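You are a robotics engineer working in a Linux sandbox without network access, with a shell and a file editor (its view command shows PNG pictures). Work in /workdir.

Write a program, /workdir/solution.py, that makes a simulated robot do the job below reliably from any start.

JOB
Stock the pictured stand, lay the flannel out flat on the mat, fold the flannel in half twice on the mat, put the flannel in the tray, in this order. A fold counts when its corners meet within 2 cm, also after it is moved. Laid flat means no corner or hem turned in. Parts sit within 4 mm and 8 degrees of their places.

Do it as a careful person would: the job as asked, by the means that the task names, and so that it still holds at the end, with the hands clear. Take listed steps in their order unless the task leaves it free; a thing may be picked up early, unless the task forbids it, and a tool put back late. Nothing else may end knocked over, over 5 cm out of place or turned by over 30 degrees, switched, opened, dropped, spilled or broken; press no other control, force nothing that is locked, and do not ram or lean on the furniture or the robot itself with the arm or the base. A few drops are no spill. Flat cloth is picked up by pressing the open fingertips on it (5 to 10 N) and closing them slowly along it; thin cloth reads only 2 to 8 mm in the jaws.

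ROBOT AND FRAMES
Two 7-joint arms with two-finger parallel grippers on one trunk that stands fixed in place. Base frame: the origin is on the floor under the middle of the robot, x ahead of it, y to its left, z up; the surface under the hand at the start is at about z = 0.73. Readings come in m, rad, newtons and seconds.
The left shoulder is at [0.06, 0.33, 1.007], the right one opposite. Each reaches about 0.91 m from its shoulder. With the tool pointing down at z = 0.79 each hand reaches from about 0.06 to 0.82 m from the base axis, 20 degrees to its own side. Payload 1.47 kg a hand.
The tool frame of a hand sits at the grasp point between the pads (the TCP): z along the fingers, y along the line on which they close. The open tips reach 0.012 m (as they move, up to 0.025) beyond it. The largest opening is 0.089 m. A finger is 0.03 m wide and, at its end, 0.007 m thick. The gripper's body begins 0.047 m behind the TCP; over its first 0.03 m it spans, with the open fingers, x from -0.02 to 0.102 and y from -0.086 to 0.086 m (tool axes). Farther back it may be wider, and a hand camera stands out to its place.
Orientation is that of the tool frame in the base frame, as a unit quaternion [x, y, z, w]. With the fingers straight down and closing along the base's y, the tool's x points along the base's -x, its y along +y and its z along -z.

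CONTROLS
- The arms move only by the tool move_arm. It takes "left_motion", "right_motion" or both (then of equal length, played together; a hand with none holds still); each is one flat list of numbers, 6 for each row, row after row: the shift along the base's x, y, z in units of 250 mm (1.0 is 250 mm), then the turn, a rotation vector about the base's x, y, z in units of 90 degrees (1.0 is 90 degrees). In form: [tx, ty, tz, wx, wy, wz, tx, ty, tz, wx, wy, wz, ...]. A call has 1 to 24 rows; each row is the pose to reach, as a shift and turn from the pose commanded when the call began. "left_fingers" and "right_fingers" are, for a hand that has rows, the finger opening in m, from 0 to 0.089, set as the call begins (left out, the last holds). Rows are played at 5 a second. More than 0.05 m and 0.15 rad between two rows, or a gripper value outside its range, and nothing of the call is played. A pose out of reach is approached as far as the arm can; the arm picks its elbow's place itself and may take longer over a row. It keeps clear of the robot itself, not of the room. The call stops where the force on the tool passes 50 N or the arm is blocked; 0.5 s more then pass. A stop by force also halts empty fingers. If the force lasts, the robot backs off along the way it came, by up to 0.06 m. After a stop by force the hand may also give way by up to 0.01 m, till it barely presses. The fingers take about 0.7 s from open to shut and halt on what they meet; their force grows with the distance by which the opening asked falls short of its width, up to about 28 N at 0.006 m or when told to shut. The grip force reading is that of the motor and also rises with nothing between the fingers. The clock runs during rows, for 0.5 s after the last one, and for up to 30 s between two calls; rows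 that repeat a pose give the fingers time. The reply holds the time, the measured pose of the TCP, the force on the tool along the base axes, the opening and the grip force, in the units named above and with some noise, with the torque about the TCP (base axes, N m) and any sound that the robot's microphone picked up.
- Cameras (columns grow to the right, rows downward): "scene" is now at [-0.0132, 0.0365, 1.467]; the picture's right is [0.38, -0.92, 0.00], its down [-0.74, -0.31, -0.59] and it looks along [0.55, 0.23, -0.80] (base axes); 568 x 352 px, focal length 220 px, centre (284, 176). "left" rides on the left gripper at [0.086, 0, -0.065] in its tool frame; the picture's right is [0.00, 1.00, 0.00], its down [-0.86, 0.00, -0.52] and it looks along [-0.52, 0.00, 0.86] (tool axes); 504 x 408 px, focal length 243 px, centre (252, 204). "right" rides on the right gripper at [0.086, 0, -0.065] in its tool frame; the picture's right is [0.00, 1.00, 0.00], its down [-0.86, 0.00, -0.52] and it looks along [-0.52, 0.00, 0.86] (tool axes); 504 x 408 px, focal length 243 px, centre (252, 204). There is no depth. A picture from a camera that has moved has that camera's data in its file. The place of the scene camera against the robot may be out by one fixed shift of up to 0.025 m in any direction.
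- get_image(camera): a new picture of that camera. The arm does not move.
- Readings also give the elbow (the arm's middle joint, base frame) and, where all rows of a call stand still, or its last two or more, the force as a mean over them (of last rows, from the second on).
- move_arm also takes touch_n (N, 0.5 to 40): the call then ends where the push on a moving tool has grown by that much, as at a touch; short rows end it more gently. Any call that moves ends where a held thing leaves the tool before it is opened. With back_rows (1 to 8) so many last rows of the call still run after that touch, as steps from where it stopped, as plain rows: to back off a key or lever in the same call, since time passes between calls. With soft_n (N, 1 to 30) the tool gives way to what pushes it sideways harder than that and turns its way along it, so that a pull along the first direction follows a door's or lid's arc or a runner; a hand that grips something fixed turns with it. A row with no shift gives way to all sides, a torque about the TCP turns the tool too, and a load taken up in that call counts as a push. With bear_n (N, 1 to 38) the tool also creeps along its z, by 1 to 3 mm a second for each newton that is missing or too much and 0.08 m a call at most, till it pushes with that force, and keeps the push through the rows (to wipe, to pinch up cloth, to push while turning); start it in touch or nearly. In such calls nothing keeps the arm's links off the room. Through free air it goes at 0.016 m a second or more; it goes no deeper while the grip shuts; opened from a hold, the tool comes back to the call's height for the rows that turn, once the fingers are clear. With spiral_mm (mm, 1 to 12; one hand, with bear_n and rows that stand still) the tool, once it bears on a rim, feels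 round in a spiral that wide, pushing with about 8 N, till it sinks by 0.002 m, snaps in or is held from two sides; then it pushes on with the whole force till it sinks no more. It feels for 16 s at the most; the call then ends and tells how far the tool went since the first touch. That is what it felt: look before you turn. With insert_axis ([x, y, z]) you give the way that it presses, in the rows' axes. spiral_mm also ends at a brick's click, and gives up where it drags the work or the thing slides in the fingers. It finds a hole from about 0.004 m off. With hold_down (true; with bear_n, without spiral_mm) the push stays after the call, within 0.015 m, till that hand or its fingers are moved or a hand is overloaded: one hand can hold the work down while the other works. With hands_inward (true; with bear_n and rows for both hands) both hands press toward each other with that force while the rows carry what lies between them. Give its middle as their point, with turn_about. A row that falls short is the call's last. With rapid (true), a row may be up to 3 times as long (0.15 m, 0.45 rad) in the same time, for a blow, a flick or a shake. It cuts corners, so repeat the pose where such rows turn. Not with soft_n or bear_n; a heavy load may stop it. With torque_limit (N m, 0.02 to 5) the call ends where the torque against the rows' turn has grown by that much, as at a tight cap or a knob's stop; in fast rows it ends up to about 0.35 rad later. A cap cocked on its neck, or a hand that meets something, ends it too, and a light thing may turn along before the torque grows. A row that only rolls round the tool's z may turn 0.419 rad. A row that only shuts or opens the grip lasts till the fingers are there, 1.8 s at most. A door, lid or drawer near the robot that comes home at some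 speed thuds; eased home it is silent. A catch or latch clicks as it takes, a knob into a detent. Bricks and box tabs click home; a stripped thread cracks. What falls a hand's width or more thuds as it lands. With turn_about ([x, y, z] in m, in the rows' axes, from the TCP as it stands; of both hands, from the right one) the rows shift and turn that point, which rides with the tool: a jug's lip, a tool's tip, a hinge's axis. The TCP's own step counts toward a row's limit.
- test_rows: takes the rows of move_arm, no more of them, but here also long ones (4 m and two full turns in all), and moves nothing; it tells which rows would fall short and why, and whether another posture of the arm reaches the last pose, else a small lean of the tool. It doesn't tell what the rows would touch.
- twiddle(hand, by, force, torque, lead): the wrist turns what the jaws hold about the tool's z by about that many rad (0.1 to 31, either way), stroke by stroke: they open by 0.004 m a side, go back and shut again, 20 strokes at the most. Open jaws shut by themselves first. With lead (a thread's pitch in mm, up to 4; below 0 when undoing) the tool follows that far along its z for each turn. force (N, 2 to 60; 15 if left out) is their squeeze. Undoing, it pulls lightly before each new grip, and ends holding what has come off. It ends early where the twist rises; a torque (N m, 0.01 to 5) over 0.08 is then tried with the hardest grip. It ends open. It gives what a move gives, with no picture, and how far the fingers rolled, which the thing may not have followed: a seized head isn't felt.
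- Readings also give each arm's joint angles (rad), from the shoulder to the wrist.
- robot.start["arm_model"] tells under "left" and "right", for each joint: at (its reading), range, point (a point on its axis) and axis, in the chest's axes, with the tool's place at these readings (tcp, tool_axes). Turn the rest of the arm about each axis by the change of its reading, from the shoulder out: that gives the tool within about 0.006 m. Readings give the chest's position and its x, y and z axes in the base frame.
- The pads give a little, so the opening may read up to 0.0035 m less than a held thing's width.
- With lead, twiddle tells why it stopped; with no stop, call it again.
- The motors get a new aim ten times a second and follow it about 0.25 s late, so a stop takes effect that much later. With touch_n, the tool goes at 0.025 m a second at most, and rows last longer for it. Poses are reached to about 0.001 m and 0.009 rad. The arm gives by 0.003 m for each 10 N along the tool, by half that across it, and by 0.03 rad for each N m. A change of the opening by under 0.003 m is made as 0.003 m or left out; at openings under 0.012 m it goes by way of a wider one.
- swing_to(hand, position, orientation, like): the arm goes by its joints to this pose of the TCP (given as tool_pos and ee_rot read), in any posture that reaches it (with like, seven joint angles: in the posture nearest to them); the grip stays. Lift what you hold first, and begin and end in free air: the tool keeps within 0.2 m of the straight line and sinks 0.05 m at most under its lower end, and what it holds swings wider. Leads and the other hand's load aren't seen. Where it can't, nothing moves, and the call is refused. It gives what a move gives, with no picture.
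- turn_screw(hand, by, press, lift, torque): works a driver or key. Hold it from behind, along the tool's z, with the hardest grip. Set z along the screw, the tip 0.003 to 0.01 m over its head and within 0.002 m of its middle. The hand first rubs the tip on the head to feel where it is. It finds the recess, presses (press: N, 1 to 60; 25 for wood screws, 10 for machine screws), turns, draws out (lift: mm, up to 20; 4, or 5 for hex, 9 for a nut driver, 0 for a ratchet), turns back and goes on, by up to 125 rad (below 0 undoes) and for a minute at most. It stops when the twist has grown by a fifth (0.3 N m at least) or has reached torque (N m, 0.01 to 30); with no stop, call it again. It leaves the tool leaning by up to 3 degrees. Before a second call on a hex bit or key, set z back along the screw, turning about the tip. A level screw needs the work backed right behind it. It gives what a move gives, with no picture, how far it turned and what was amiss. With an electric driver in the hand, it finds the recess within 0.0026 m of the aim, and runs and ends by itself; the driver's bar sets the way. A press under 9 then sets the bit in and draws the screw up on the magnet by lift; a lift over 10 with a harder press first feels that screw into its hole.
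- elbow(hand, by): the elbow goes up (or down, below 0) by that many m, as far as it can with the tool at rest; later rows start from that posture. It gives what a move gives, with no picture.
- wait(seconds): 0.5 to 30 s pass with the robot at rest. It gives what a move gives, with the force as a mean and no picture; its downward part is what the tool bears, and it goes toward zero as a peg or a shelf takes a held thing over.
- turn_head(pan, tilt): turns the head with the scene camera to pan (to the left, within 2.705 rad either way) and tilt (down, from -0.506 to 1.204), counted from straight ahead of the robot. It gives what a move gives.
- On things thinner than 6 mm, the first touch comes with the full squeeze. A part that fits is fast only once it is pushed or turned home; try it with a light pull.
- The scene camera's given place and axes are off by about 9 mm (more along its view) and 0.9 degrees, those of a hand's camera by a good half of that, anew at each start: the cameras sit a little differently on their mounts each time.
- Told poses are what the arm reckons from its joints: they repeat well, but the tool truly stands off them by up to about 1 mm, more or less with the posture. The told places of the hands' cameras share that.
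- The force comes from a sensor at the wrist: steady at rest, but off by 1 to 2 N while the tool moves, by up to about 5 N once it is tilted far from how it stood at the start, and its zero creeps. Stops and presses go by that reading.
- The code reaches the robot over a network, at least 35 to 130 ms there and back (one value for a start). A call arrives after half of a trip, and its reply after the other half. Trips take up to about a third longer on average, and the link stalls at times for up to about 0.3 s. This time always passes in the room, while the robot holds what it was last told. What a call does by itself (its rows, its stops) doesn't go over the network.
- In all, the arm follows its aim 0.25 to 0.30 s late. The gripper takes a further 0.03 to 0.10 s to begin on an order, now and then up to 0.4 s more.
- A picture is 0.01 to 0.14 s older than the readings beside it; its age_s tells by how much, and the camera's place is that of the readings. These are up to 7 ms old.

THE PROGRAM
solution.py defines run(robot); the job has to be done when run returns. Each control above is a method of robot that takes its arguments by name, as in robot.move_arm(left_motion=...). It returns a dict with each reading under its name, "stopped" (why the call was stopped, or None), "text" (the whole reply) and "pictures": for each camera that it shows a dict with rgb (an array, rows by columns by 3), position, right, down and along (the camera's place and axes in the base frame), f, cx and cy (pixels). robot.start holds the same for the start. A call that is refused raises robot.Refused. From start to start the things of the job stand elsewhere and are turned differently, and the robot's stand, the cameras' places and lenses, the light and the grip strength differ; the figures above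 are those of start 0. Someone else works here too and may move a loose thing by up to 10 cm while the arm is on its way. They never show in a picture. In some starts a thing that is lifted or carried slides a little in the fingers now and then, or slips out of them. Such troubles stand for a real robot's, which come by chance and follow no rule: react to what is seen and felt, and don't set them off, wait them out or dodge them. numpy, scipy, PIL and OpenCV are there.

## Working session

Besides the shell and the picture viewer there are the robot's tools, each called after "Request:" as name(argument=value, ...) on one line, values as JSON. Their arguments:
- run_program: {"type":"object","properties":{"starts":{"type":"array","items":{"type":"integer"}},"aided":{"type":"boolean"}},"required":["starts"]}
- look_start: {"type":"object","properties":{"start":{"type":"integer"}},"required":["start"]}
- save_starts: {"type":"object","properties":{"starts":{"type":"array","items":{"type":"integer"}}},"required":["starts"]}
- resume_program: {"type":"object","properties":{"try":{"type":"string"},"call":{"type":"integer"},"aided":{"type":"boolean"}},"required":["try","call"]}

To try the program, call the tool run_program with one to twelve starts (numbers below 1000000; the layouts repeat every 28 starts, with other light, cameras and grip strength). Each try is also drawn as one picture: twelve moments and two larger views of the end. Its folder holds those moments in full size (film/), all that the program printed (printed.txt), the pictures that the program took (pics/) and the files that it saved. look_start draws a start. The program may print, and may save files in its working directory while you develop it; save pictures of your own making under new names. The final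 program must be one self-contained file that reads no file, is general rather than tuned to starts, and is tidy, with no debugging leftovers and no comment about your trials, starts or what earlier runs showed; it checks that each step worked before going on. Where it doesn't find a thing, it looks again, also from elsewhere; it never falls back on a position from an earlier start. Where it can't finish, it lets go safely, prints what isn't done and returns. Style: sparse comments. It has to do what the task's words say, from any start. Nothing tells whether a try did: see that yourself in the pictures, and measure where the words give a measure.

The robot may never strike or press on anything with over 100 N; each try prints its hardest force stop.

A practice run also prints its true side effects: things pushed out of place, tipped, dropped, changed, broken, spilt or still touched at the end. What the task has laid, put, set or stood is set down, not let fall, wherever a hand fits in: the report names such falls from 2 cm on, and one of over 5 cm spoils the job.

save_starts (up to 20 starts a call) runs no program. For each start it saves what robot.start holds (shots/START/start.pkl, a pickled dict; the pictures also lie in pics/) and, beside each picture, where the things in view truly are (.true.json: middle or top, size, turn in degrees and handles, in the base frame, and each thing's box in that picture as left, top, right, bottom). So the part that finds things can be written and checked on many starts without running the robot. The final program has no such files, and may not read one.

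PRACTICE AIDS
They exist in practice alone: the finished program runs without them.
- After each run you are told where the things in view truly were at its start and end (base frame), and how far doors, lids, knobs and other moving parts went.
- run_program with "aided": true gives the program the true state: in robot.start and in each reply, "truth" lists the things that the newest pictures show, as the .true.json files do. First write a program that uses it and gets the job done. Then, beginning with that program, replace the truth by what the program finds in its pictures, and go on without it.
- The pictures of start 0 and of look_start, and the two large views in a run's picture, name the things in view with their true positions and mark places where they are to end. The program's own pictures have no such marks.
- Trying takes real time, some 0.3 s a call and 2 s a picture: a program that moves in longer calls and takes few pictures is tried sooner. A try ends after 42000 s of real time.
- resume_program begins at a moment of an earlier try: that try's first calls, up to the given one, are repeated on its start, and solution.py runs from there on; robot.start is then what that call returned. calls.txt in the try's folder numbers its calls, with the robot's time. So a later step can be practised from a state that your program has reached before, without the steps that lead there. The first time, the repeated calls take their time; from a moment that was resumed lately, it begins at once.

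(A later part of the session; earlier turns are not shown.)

View /workdir/view/a.png

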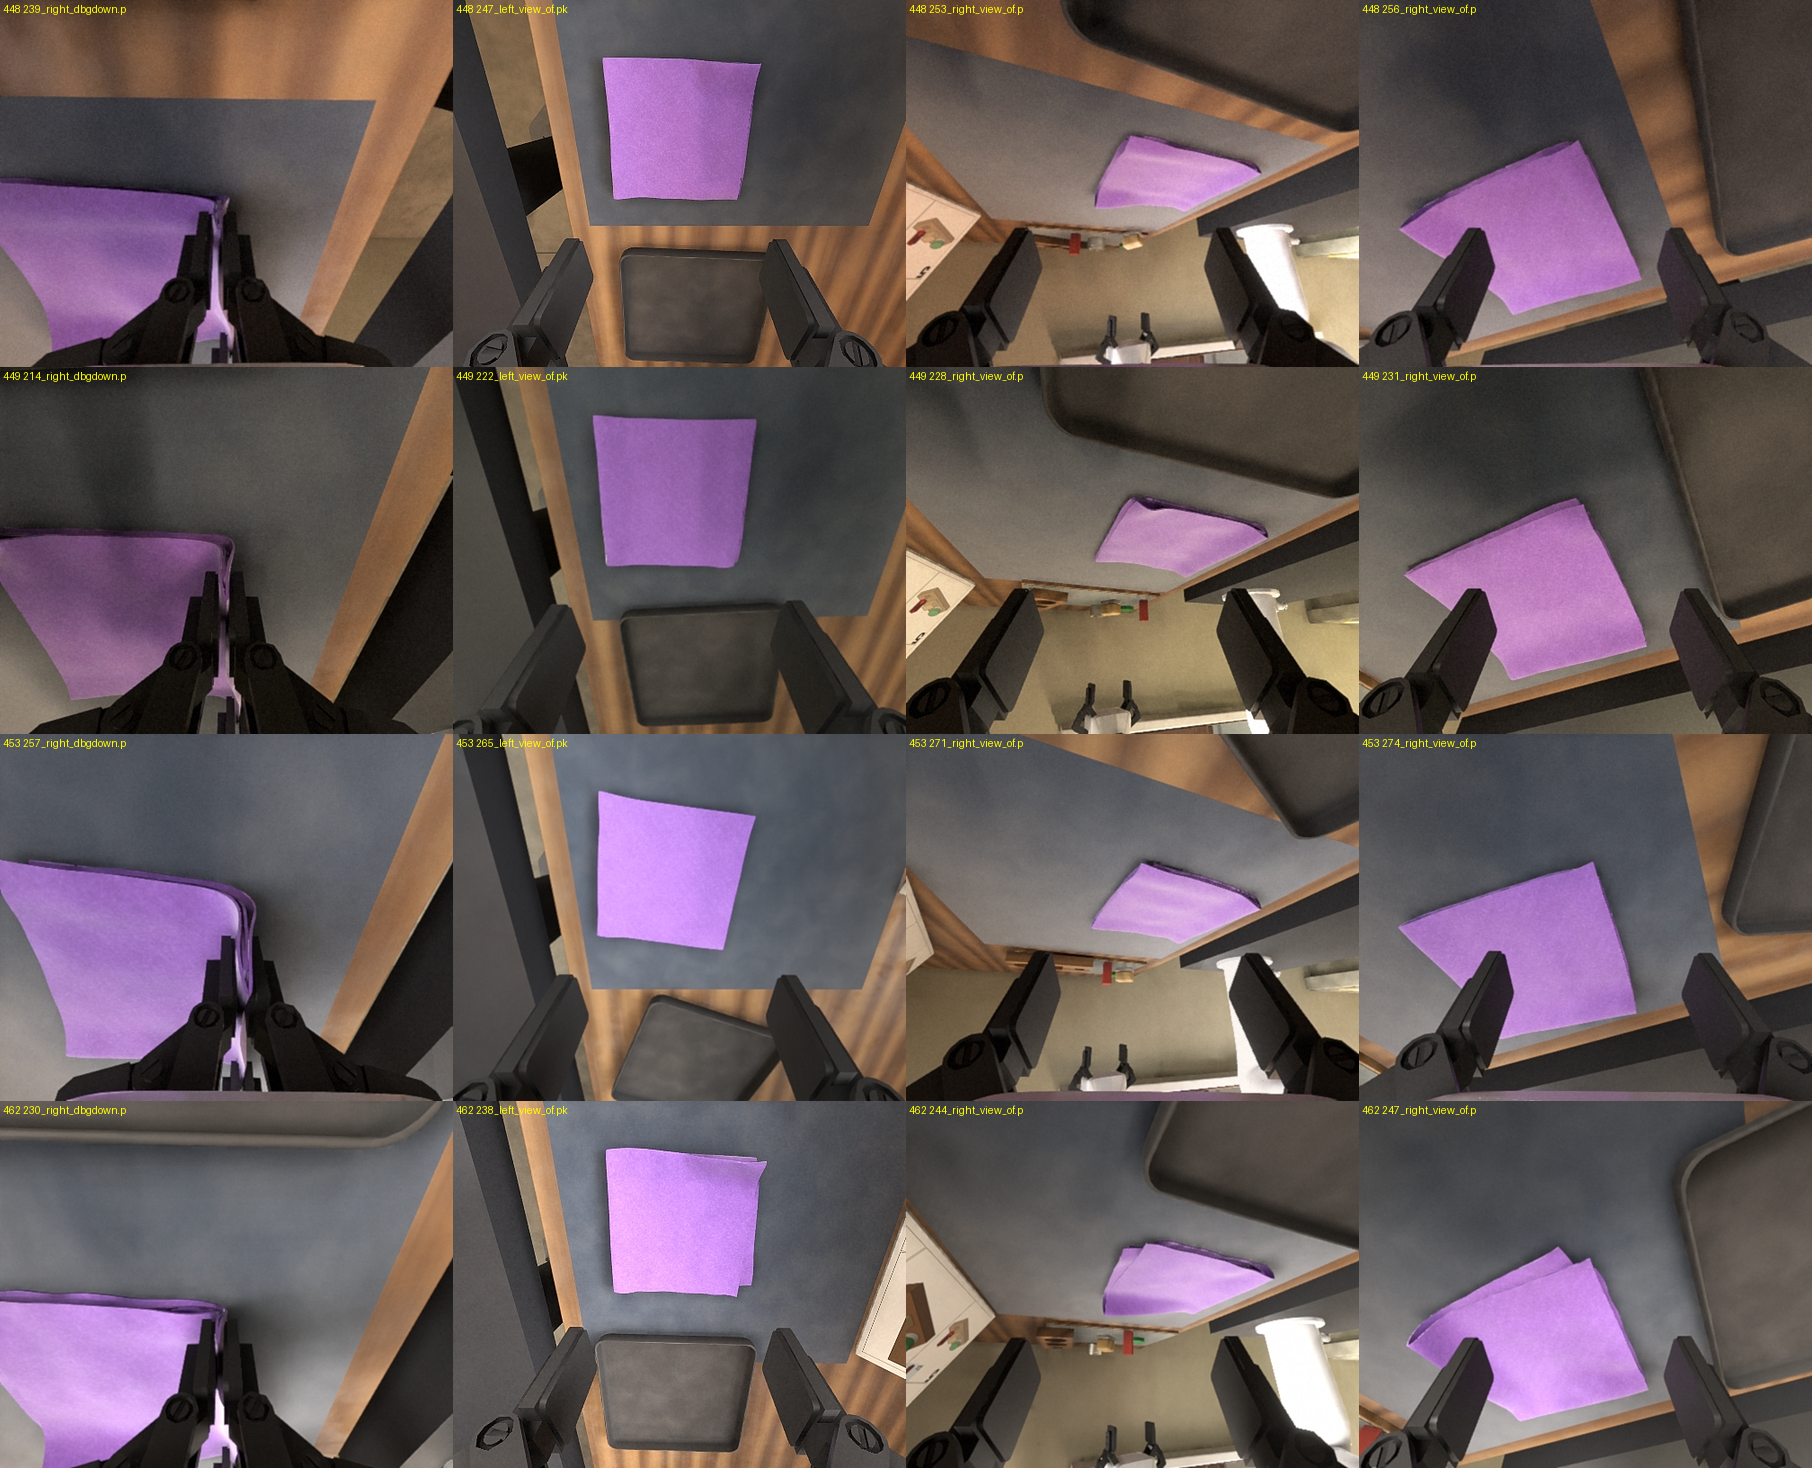

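```bash
cd /workdir; for f in runs/058_*/log.txt; do if grep -q "^peel" $f; then echo "== $f"; awk '/^peel/{p=1} p' $f | grep -E "^(peel|pinch|choose|draw|outline|stretched)" | cut -c1-170 | head -22; fi; done | head -120
```

```text
== runs/058_start392/log.txt
peel [(array([0.4662, 0.2202]), np.float64(-1.57)), (array([0.4662, 0.027 ]), np.float64(-4.71))]
pinch True ['left', 'right'] [0.0032, 0.0]
outline 0.294 uneven 236.5 [0.2035 0.1943] open 0.29 top 0.758 ALL 75 own 457,24,3 515,63,5 522,61,13 503,68,6 fill 0.834 True
choose 2.84 [('right', array([0.5256, 0.0578]), np.float64(-4.71), np.True_, 'c2[-4, 3, 13]'), ('left', array([0.5193, 0.2262]), np.float64(-1.51), np.True_, 'c3[-16, -15
pinch True ['right'] [0.0025]
pinch True ['left'] [0.0027]
stretched 0.12548505595382708 0.14369370198968173 0.0027 0.0025
outline 0.460 uneven 186.7 [0.2465 0.3069] open 0.45 top 0.762  own 553,71,3 432,342,11 268,136,4 280,135,6 fill 0.683 True
choose 2.94 [('right', array([0.5534, 0.0698]), np.float64(-3.29), np.True_, 'c0[0, 1, 3]'), ('left', array([0.2595, 0.1352]), np.float64(-3.33), np.True_, 'c2[9, 1, 4]')
pinch True ['right'] [0.0027]
pinch True ['left'] [0.006]
stretched 0.2650511464288505 0.3129721182375303 0.0053 0.0027
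outline 0.558 uneven 158.5 [0.3492 0.2694] open 0.54 top 0.767  own 320,66,1 566,253,10 288,399,1 296,363,1 fill 0.665 True
choose 2.12 [('left', array([0.2902, 0.4009]), np.float64(-1.6), np.True_, 'c2[-2, -2, 1]'), ('right', array([0.3191, 0.0623]), np.float64(-4.6), np.True_, 'c0[1, 4, 1]')
pinch True ['left'] [0.0032]
pinch True ['right'] [0.0027]
stretched 0.30295557362076925 0.3181633951729268 0.0032 0.0027
outline 0.555 uneven 149.2 [0.3646 0.2668] open 0.54 top 0.77  own 255,40,-4 530,158,10 303,383,1 332,326,1 fill 0.640 True
choose 3.10 [('right', array([0.248 , 0.0283]), np.float64(-3.27), np.True_, 'c0[7, 12, -4]'), ('left', array([0.5342, 0.1542]), np.float64(-2.64), np.True_, 'c1[-4, 4, 1
pinch True ['right'] [0.002]
pinch True ['left'] [0.0032]
stretched 0.2686163371120233 0.2889993051697132 0.0032 0.002
== runs/058_start393/log.txt
peel None
choose 4.13 [('left', array([0.4673, 0.221 ]), np.float64(-2.87), np.True_, 'c2[64, -137, 12]'), ('right', array([0.3184, 0.1709]), np.float64(-2.92), np.True_, 'c1[202, 
== runs/058_start394/log.txt
peel [(array([0.4478, 0.1831]), np.float64(-1.94)), (array([0.3836, 0.0183]), np.float64(-5.08))]
pinch True ['left', 'right'] [0.0036, 0.0031]
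stretched 0.1525783034528674 0.15614319707272423 0.0036 0.0031
outline 0.219 uneven 268.3 [0.1744 0.1683] open 0.21 top 0.768 PAIRS 25 51 own 222,135,22 337,275,12 270,121,12 215,159,25 fill 0.838 True
choose 6.03 [('right', array([0.2377, 0.2876]), np.float64(-3.21), np.True_, 'c1[99, -13, 12]'), ('left', array([0.3555, 0.2846]), np.float64(-3.04), np.True_, 'c1[-19, -
pinch True ['right'] [0.0031]
pinch True ['left'] [0.0]
outline 0.199 uneven 276.5 [0.1716 0.1662] open 0.2 top 0.77  own 223,147,17 296,310,14 281,169,11 207,172,20 fill 0.782 True
choose 5.48 [('left', array([0.3192, 0.3254]), np.float64(-0.94), np.True_, 'c1[-23, -15, 14]'), ('right', array([0.3669, 0.1676]), np.float64(-4.56), np.True_, 'c2[-86, 
pinch True ['left'] [0.0016]
pinch True ['right'] [0.0031]
stretched 0.13137174758534742 0.14445895231131664 0.0016 0.0031
outline 0.262 uneven 247.3 [0.1847 0.1794] open 0.25 top 0.762 ALL 79 own 388,97,4 314,116,1 387,96,1 392,103,1 fill 0.886 True
peel [(array([0.3882, 0.2663]), np.float64(-1.78)), (array([0.35  , 0.0856]), np.float64(-4.92))]
choose 0.31 [('left', array([0.4281, 0.2539]), np.float64(-2.09), np.True_, 'c3[-36, -151, 1]'), ('right', array([0.3906, 0.0943]), np.float64(-4.98), np.True_, 'c0[-3, 3
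pinch True ['left'] [0.0036]
pinch True ['right'] [0.0029]
stretched 0.13432675536737332 0.1521547069519634 0.0036 0.0029
outline 0.374 uneven 285.0 [0.1842 0.3192] open 0.36 top 0.771 PAIRS 14 40 own 212,139,1 510,190,23 248,121,1 210,150,10 fill 0.715 True
choose 4.45 [('left', array([0.5188, 0.1886]), np.float64(-2.97), np.True_, 'c1[-9, 1, 23]'), ('right', array([0.2037, 0.1383]), np.float64(-3.19), np.True_, 'c0[8, 1, 1]
pinch True ['left'] [0.0036]
pinch True ['right'] [0.0023]
== runs/058_start397/log.txt
peel [(array([0.499, 0.209]), np.float64(-2.17)), (array([0.4035, 0.0695]), np.float64(-2.17))]
pinch True ['left', 'right'] [0.0032, 0.0124]
outline 0.259 uneven 249.7 [0.1741 0.1953] open 0.26 top 0.772 PAIRS 32 50 own 521,197,1 517,165,1 472,226,1 430,199,1 fill 0.855 True
choose 3.82 [('right', array([0.4323, 0.0464]), np.float64(-3.79), np.True_, 'c1[85, 119, 1]'), ('left', array([0.2953, 0.1393]), np.float64(-3.74), np.True_, 'c3[135, 60
pinch True ['right'] [0.0036]
pinch True ['left'] [0.0032]
outline 0.278 uneven 241.8 [0.1821 0.2561] open 0.27 top 0.778 PAIRS 30 35 own 433,128,37 417,153,34 498,112,1 428,131,2 fill 0.669 True
choose 4.02 [('right', array([0.4335, 0.0435]), np.float64(-3.96), np.True_, 'c0[-1, 85, 37]'), ('left', array([0.2745, 0.1286]), np.float64(-3.11), np.True_, 'c1[143, 24
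pinch True ['right'] [0.0032]
pinch True ['left'] [0.0028]
stretched 0.18183693496378864 0.25966639707769845 0.0028 0.0032
outline 0.623 uneven 164.1 [0.3187 0.3038] open 0.61 top 0.759  own 366,227,2 326,219,4 323,26,1 511,211,1 fill 0.722 True
choose 3.85 [('right', array([0.3119, 0.0132]), np.float64(-2.49), np.True_, 'c2[11, 13, 1]'), ('left', array([0.5311, 0.1911]), np.float64(-2.55), np.True_, 'c3[-20, 20,
pinch True ['right'] [0.0032]
pinch True ['left'] [0.0028]
stretched 0.26048970310918473 0.28123889009529063 0.0028 0.0032
outline 0.978 uneven 30.4 [0.337  0.3458] open 0.96 top 0.748  own 594,349,1 564,25,7 242,58,18 293,338,12 fill 0.942 True
choose 1.05 [('left', array([0.2326, 0.0549]), np.float64(-3.21), np.True_, 'c2[9, 3, 18]'), ('right', array([0.566 , 0.0196]), np.float64(-3.26), np.True_, 'c1[-2, 5, 7]
pinch True ['left'] [0.0032]
pinch True ['right'] [0.002]
stretched 0.304 0.31872832319829436 0.0032 0.002
outline 0.980 uneven 42.5 [0.3396 0.3382] open 0.96 top 0.747  own 608,74,1 281,37,11 261,367,1 532,369,13 fill 0.958 True
== runs/058_start398/log.txt
peel [(array([0.4482, 0.2746]), np.float64(-1.49)), (array([0.4635, 0.0873]), np.float64(-4.63))]
pinch True ['left', 'right'] [0.0036, 0.0029]
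stretched 0.16435691806991012 0.17827590983214056 0.0036 0.0029
outline 0.567 uneven 172.8 [0.2144 0.354 ] open 0.56 top 0.763  own 287,126,12 391,258,25 641,248,1 612,108,9 fill 0.839 True
choose 1.54 [('right', array([0.6161, 0.1028]), np.float64(-3.23), np.True_, 'c3[-4, 5, 9]'), ('left', array([0.2806, 0.1225]), np.float64(-3.17), np.True_, 'c0[6, 4, 12]
pinch True ['right'] [0.0029]
pinch True ['left'] [0.0029]
stretched 0.304 0.31674075014585945 0.0029 0.0029
outline 1.016 uneven 4.4 [0.3403 0.3419] open 0.99 top 0.743  own 285,372,2 615,364,1 618,30,1 284,44,13 fill 0.980 True
outline 1.015 uneven 4.2 [0.3403 0.3414] open 0.99 top 0.743  own 285,372,2 615,365,1 618,30,1 284,44,13 fill 0.980 True
pinch True ['left', 'right'] [0.0023, 0.0023]
outline 0.520 uneven 169.8 [0.1733 0.3445] open 0.52 top 0.747 PAIRS 6 16 own 279,99,4 614,101,2 619,97,3 287,103,17 fill 0.976 True
pinch True ['left'] [0.0064]
pinch True ['right'] [0.0044]
outline 0.270 uneven 244.6 [0.1758 0.1798] open 0.26 top 0.751 ALL 25 own 477,66,1 486,78,11 477,59,2 468,64,2 fill 0.958 True
pinch True ['left'] [0.0048]
pinch True ['right'] [0.0048]
outline 0.269 uneven 245.0 [0.1721 0.1848] open 0.27 top 0.752 ALL 35 own 459,69,1 462,80,12 447,64,5 429,81,1 fill 0.949 True
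pinch True ['left', 'right'] [0.0032, 0.0108]
outline 0.264 uneven 246.5 [0.1728 0.1812] open 0.26 top 0.752 ALL 36 own 462,70,1 464,87,16 451,72,6 432,82,1 fill 0.947 True
pinch True ['left', 'right'] [0.0044, 0.0048]
outline 0.260 uneven 247.9 [0.1764 0.1803] open 0.26 top 0.754 ALL 31 own 466,84,2 467,104,16 456,93,7 441,98,1 fill 0.918 True
== runs/058_start399/log.txt
peel [(array([0.4456, 0.2991]), np.float64(-1.66)), (array([0.4276, 0.1002]), np.float64(-4.8))]
pinch True ['left', 'right'] [0.0132, 0.0027]
outline 0.298 uneven 238.6 [0.2041 0.1905] open 0.29 top 0.752 ALL 66 own 439,97,10 468,143,17 486,143,10 473,113,1 fill 0.859 True
choose 4.40 [('right', array([0.3254, 0.3053]), np.float64(-3.2), np.True_, 'c1[143, -162, 17]'), ('left', array([0.4749, 0.2976]), np.float64(-3.14), np.True_, 'c1[-7, -
pinch True ['right'] [0.0036]
pinch True ['left'] [0.0036]
outline 0.194 uneven 269.9 [0.1262 0.2057] open 0.19 top 0.776 PAIRS 5 57 own 430,319,17 336,241,39 341,242,40 391,264,24 fill 0.840 True
peel [(array([0.3788, 0.3698]), np.float64(-1.28)), (array([0.4151, 0.2489]), np.float64(-4.42))]
choose 4.64 [('left', array([0.4179, 0.3788]), np.float64(-2.93), np.True_, 'c0[12, -60, 17]'), ('right', array([0.2282, 0.3199]), np.float64(-2.79), np.True_, 'c1[108, -
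pinch True ['left'] [0.0124]
outline 0.199 uneven 268.4 [0.1282 0.2048] open 0.2 top 0.778 PAIRS 14 58 own 446,342,1 352,251,37 364,257,32 414,284,19 fill 0.849 True
peel [(array([0.3973, 0.3833]), np.float64(-1.29)), (array([0.4328, 0.2601]), np.float64(-4.43))]
choose 4.22 [('left', array([0.4375, 0.3901]), np.float64(-2.91), np.True_, 'c0[9, -48, 1]'), ('right', array([0.2485, 0.3395]), np.float64(-2.93), np.True_, 'c1[104, -88
pinch True ['left'] [0.0036]
outline 0.195 uneven 269.6 [0.1277 0.2029] open 0.19 top 0.784 PAIRS 19 55 own 471,359,2 367,265,36 384,272,30 432,295,17 fill 0.845 True
peel None
choose 6.53 [('right', array([0.3084, 0.2385]), np.float64(-2.92), np.True_, 'c1[59, 26, 36]'), ('left', array([0.4635, 0.3014]), np.float64(-2.6), np.True_, 'c3[-31, -6,
pinch True ['right'] [0.0036]
pinch True ['left'] [0.0032]
stretched 0.26027066483487926 0.28367041909292834 0.0021 0.0032
outline 0.292 uneven 237.2 [0.2282 0.2629] open 0.29 top 0.772  own 455,223,1 297,278,1 314,279,1 276,375,1 fill 0.546 True
choose 2.83 [('right', array([0.4541, 0.2209]), np.float64(-3.63), np.True_, 'c0[1, 2, 1]'), ('left', array([0.2764, 0.3773]), np.float64(-0.77), np.True_, 'c3[0, -2, 1]'
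== runs/058_start400/log.txt
peel [(array([0.4307, 0.2736]), np.float64(-1.6)), (array([0.4252, 0.0768]), np.float64(-4.74))]
```

```bash
cd /workdir; for f in runs/0{58,60,62,69}_*/log.txt; do s=${f%/log.txt}; s=${s##*start}; echo "L$((s%28)) $(grep -m1 '^spot' $f | cut -c1-150)"; done | sort -V | awk '{print}' ; grep -vE "^(elbow|  )" runs/069_start503/log.txt | sed -n 12,60p | cut -c1-200
```

```text
L0 spot [-0.0187 -0.0334] Spot(middle=array([0.4804, 0.2123]), way=array([-0.9988,  0.05  ]), run_up=np.float64(0.07543243084302524))
L0 spot [-0.0187 -0.0334] Spot(middle=array([0.4804, 0.2126]), way=array([-0.9988,  0.05  ]), run_up=np.float64(0.07536239795639196))
L0 spot [-0.0281 -0.043 ] Spot(middle=array([0.4731, 0.203 ]), way=array([-1.,  0.]), run_up=0.08)
L1 spot [-0.0047  0.0143] Spot(middle=array([0.4444, 0.2098]), way=array([-1.,  0.]), run_up=0.08)
L1 spot [-0.0094  0.0191] Spot(middle=array([0.4411, 0.215 ]), way=array([-1.,  0.]), run_up=0.08)
L1 spot [-0.0094  0.0191] Spot(middle=array([0.4428, 0.2146]), way=array([-1.,  0.]), run_up=0.08)
L2 spot [-0.0187  0.0143] Spot(middle=array([0.4312, 0.2091]), way=array([-1.,  0.]), run_up=np.float64(0.06736820763052116))
L2 spot [-0.0187  0.0191] Spot(middle=array([0.432 , 0.2152]), way=array([-1.,  0.]), run_up=np.float64(0.06692212452034858))
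L2 spot [-0.0187  0.0191] Spot(middle=array([0.4315, 0.2138]), way=array([-1.,  0.]), run_up=np.float64(0.06733142162968965))
L3 spot [-0.0375  0.0239] Spot(middle=array([0.412 , 0.2194]), way=array([-1.,  0.]), run_up=np.float64(0.035965354898872356))
L3 spot [-0.0375  0.0239] Spot(middle=array([0.4122, 0.2196]), way=array([-1.,  0.]), run_up=np.float64(0.03573255793798242))
L4 spot [-0.0234  0.0143] Spot(middle=array([0.4766, 0.2591]), way=array([-1.,  0.]), run_up=np.float64(0.06705410273187205))
L5 spot [-0.0234  0.0048] Spot(middle=array([0.4273, 0.2003]), way=array([-1.,  0.]), run_up=np.float64(0.0666001858917077))
L5 spot [-0.0234  0.0095] Spot(middle=array([0.4264, 0.2055]), way=array([-1.,  0.]), run_up=np.float64(0.06741437530639781))
L5 spot [-0.0234  0.0095] Spot(middle=array([0.4268, 0.205 ]), way=array([-1.,  0.]), run_up=np.float64(0.06696028682722868))
L6 spot [0.     0.0143] Spot(middle=array([0.4488, 0.2097]), way=array([-1.,  0.]), run_up=0.08)
L6 spot [0.     0.0143] Spot(middle=array([0.4495, 0.2096]), way=array([-1.,  0.]), run_up=0.08)
L6 spot [0.     0.0143] Spot(middle=array([0.4504, 0.2095]), way=array([-1.,  0.]), run_up=0.08)
L7 spot [-0.0234 -0.0095] Spot(middle=array([0.4262, 0.2859]), way=array([-0.9988,  0.05  ]), run_up=np.float64(0.07942134507364623))
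L7 spot [-0.0328 -0.0143] Spot(middle=array([0.4157, 0.28  ]), way=array([-1.,  0.]), run_up=0.08)
L7 spot [-0.0328 -0.0143] Spot(middle=array([0.4166, 0.2802]), way=array([-1.,  0.]), run_up=0.08)
L8 spot [0.     0.0095] Spot(middle=array([0.4497, 0.2557]), way=array([-0.9988,  0.05  ]), run_up=0.08)
L8 spot [0.     0.0095] Spot(middle=array([0.4507, 0.2537]), way=array([-0.9988,  0.05  ]), run_up=0.08)
L8 spot [-0.0047  0.0191] Spot(middle=array([0.4449, 0.2623]), way=array([-0.9988,  0.05  ]), run_up=0.08)
L9 spot [-0.0281 -0.0048] Spot(middle=array([0.4218, 0.1897]), way=array([-1.,  0.]), run_up=np.float64(0.058308290836491666))
L9 spot [-0.0281 -0.0048] Spot(middle=array([0.4218, 0.1913]), way=array([-1.,  0.]), run_up=np.float64(0.058074456222752396))
L10 spot [-0.0141  0.    ] Spot(middle=array([0.4857, 0.2962]), way=array([-1.,  0.]), run_up=np.float64(0.07994391132868597))
L11 spot [-0.0234  0.0143] Spot(middle=array([0.4262, 0.3089]), way=array([-1.,  0.]), run_up=np.float64(0.06312431622356612))
L12 spot [-0.0141  0.0286] Spot(middle=array([0.4359, 0.2252]), way=array([-1.,  0.]), run_up=0.08)
L13 spot [-0.0281 -0.0191] Spot(middle=array([0.422 , 0.1767]), way=array([-1.,  0.]), run_up=np.float64(0.050122506360974026))
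L14 spot [-0.0234  0.0382] Spot(middle=array([0.4272, 0.2829]), way=array([-0.9988,  0.05  ]), run_up=np.float64(0.05488847006570666))
L15 spot [-0.0047 -0.0143] Spot(middle=array([0.4452, 0.1806]), way=array([-1.,  0.]), run_up=0.08)
L15 spot [-0.0047 -0.0143] Spot(middle=array([0.4454, 0.1816]), way=array([-1.,  0.]), run_up=0.08)
L15 spot [-0.0094 -0.0143] Spot(middle=array([0.4405, 0.1811]), way=array([-1.,  0.]), run_up=0.08)
L16 spot [-0.0234  0.0239] Spot(middle=array([0.4261, 0.219 ]), way=array([-1.,  0.]), run_up=np.float64(0.07042188810184223))
L18 spot [-0.0328  0.0382] Spot(middle=array([0.4176, 0.2342]), way=array([-1.,  0.]), run_up=np.float64(0.05626953226041882))
L19 spot [-0.0234  0.0382] Spot(middle=array([0.4269, 0.3337]), way=array([-1.,  0.]), run_up=0.08)
L19 spot [-0.0281  0.0382] Spot(middle=array([0.4219, 0.3334]), way=array([-1.,  0.]), run_up=0.08)
L20 spot [-0.0047  0.0191] Spot(middle=array([0.4459, 0.2148]), way=array([-1.,  0.]), run_up=0.08)
L20 spot [-0.0047  0.0191] Spot(middle=array([0.4465, 0.2143]), way=array([-1.,  0.]), run_up=0.08)
L21 spot [-0.0281  0.043 ] Spot(middle=array([0.4215, 0.2382]), way=array([-1.,  0.]), run_up=0.08)
L22 spot [-0.0187  0.    ] Spot(middle=array([0.4315, 0.1461]), way=array([-0.9988, -0.05  ]), run_up=np.float64(0.04826889669916374))
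L22 spot [-0.0281 -0.0048] Spot(middle=array([0.423 , 0.1414]), way=array([-1.,  0.]), run_up=np.float64(0.062261339315404396))
L23 spot [-0.0187  0.0334] Spot(middle=array([0.432 , 0.2277]), way=array([-1.,  0.]), run_up=np.float64(0.07996565316122331))
L23 spot [-0.0187  0.0334] Spot(middle=array([0.4306, 0.2286]), way=array([-1.,  0.]), run_up=0.08)
L25 spot [-0.0141  0.0286] Spot(middle=array([0.4367, 0.224 ]), way=array([-0.9988,  0.05  ]), run_up=0.08)
L26 spot [0.     0.0095] Spot(middle=array([0.4505, 0.2054]), way=array([-1.,  0.]), run_up=0.08)
L27 spot [-0.0375  0.0334] Spot(middle=array([0.4124, 0.2293]), way=array([-1.,  0.]), run_up=np.float64(0.04539688085239547))
moving stand [0.0509 0.0678 0.0006] 0.1999999999999995
last look 0.9206636401239106 [-0.2046 -0.224  -0.1419] [[ 1.2 -0.3 -0.7] t0.2/0 y0.1]
gripped 0.08 [-0.29  0.2   0.26]
inspect stand 0.9218589360302359 [[ 1.3  0.5 -0.6] t0.0/0 y-0.3]
moving stand [0.049  0.0672 0.0006] 0.1999999999999995
last look 0.922915123584567 [-0.3671  0.0133 -0.1101] [[ 0.9  0.6 -0.7] t0.2/0 y-0.3]
gripped 0.08 [-0.24  0.35  0.49]
inspect stand 0.9398237982165978 [[ 1.1  0.2 -0.3] t0.0/0 y-0.4]
tray 0.5703141756865185 [[ 0.7  2.6 -0. ] t0.0/0 y-0.3]
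tray again 0.6317383208320289 [-0.0019 -0.0001  0.    ] goal [ 0.    -0.042  0.   ] -0.04999999999999999
tray grip 0.0029 [-0.24 -1.08  0.12]
tray slid 0.0029 [-0.71  0.75  0.3 ] [ 0.0005  0.0007 -0.0004]
tray 0.5595155014662818 [[-0.3  0.8 -0. ] t0.0/0 y0.5]
pushes [(array([0.5494, 0.2117, 0.785 ]), -6.013185307179587, array([0.1928, 0.0533])), (array([ 0.6173, -0.0393,  0.785 ]), -0.1299999999999999, array([0.1928, 0.0533]))]
pushed None [-0.9  0.5  0.7] [-0.1 -0.3 -0.3]
leaflet 0.7105318 [[-3.2 -9.8 -0.5] t0.0/0 y-1.1] [0.7478 0.1262 0.8625] 0.12000000000000065 goal [0.7388 0.1245 0.8625] 5.551115123125783e-17
outline 0.242 uneven 260.0 [0.2362 0.1855] open 0.24 top 0.804  own 332,216,1 394,187,1 548,163,1 477,353,1 fill 0.620 True
spot [-0.0375  0.0334] Spot(middle=array([0.4124, 0.2293]), way=array([-1.,  0.]), run_up=np.float64(0.04539688085239547))
choose 2.51 [('right', array([0.5445, 0.1607]), np.float64(-4.49), np.True_, 'c2[3, 2, 1]'), ('left', array([0.5393, 0.3402]), np.float64(-1.7), np.True_, 'c3[-62, 13, 1]')]
near right [-3.3254  0.4673] c2[7, 2, 1]
pinch True ['right'] [0.0032]
!! 120 ['raise_elbow', 'hover'] ['left hand out of reach, approached as far as the arm can: row 1']
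near left [ 2.2479 -3.2717] c3[-63, 17, 1]
pinch True ['left'] [0.002]
stretched 0.1635370488206768 0.1971781412590936 0.002 0.0032
outline 0.703 uneven 99.7 [0.2961 0.314 ] open 0.68 top 0.758  own 536,274,1 397,90,8 242,109,7 250,390,1 fill 0.848 True
flat 99.7 3.3 [18. 10. -2.  9.]
STEP flat -> 0 t=238
spot [-0.0375  0.0334] Spot(middle=array([0.4124, 0.2293]), way=array([-1.,  0.]), run_up=np.float64(0.04539688085239547))
choose 5.23 None
draw left [0.5372 0.2727] [0.6199 0.2454] c0[-1, 1, 1]
near left [-0.66    0.9032] c0[0, 0, 1]
pinch True ['left'] [0.0029]
outline 0.704 uneven 99.3 [0.2887 0.33  ] open 0.69 top 0.76  own 648,231,21 478,85,9 331,139,6 384,422,1 fill 0.829 True
flat 99.3 5.2 [11.  6. -3. 11.]
STEP flat -> 0 t=272
spot [-0.0375  0.0334] Spot(middle=array([0.4124, 0.2293]), way=array([-1.,  0.]), run_up=np.float64(0.04539688085239547))
choose 4.71 None
draw left [0.3041 0.1433] [0.2799 0.0701] c2[27, -4, 6]
!! 170 ['raise_elbow', 'hover'] ['left hand out of reach, approached as far as the arm can: row 1']
near left None c2[27, -4, 6]
pinch True ['left'] [0.0029]
unwind left [2.873, 0.522, -1.922, 2.646, 0.691, 0.815, -0.55]
unwound left [-0.305, -0.328, 0.155, 2.361, 0.058, 1.107, 1.257]
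outline 0.616 uneven 128.7 [0.2812 0.3268] open 0.61 top 0.769  own 593,256,1 465,86,15 309,50,9 270,311,1 fill 0.752 True
flat 128.7 47.1 [ 5. 13.  1. 20.]
STEP flat -> 0 t=318
spot [-0.0375  0.0334] Spot(middle=array([0.4124, 0.2293]), way=array([-1.,  0.]), run_up=np.float64(0.04539688085239547))
choose 3.13 [('right', array([0.2704, 0.3099]), np.float64(-3.11), np.True_, 'c3[0, 1, 1]'), ('left', array([0.5941, 0.2557]), np.float64(-5.86), np.False_, 'c0[-1, 0, 1]')]
```

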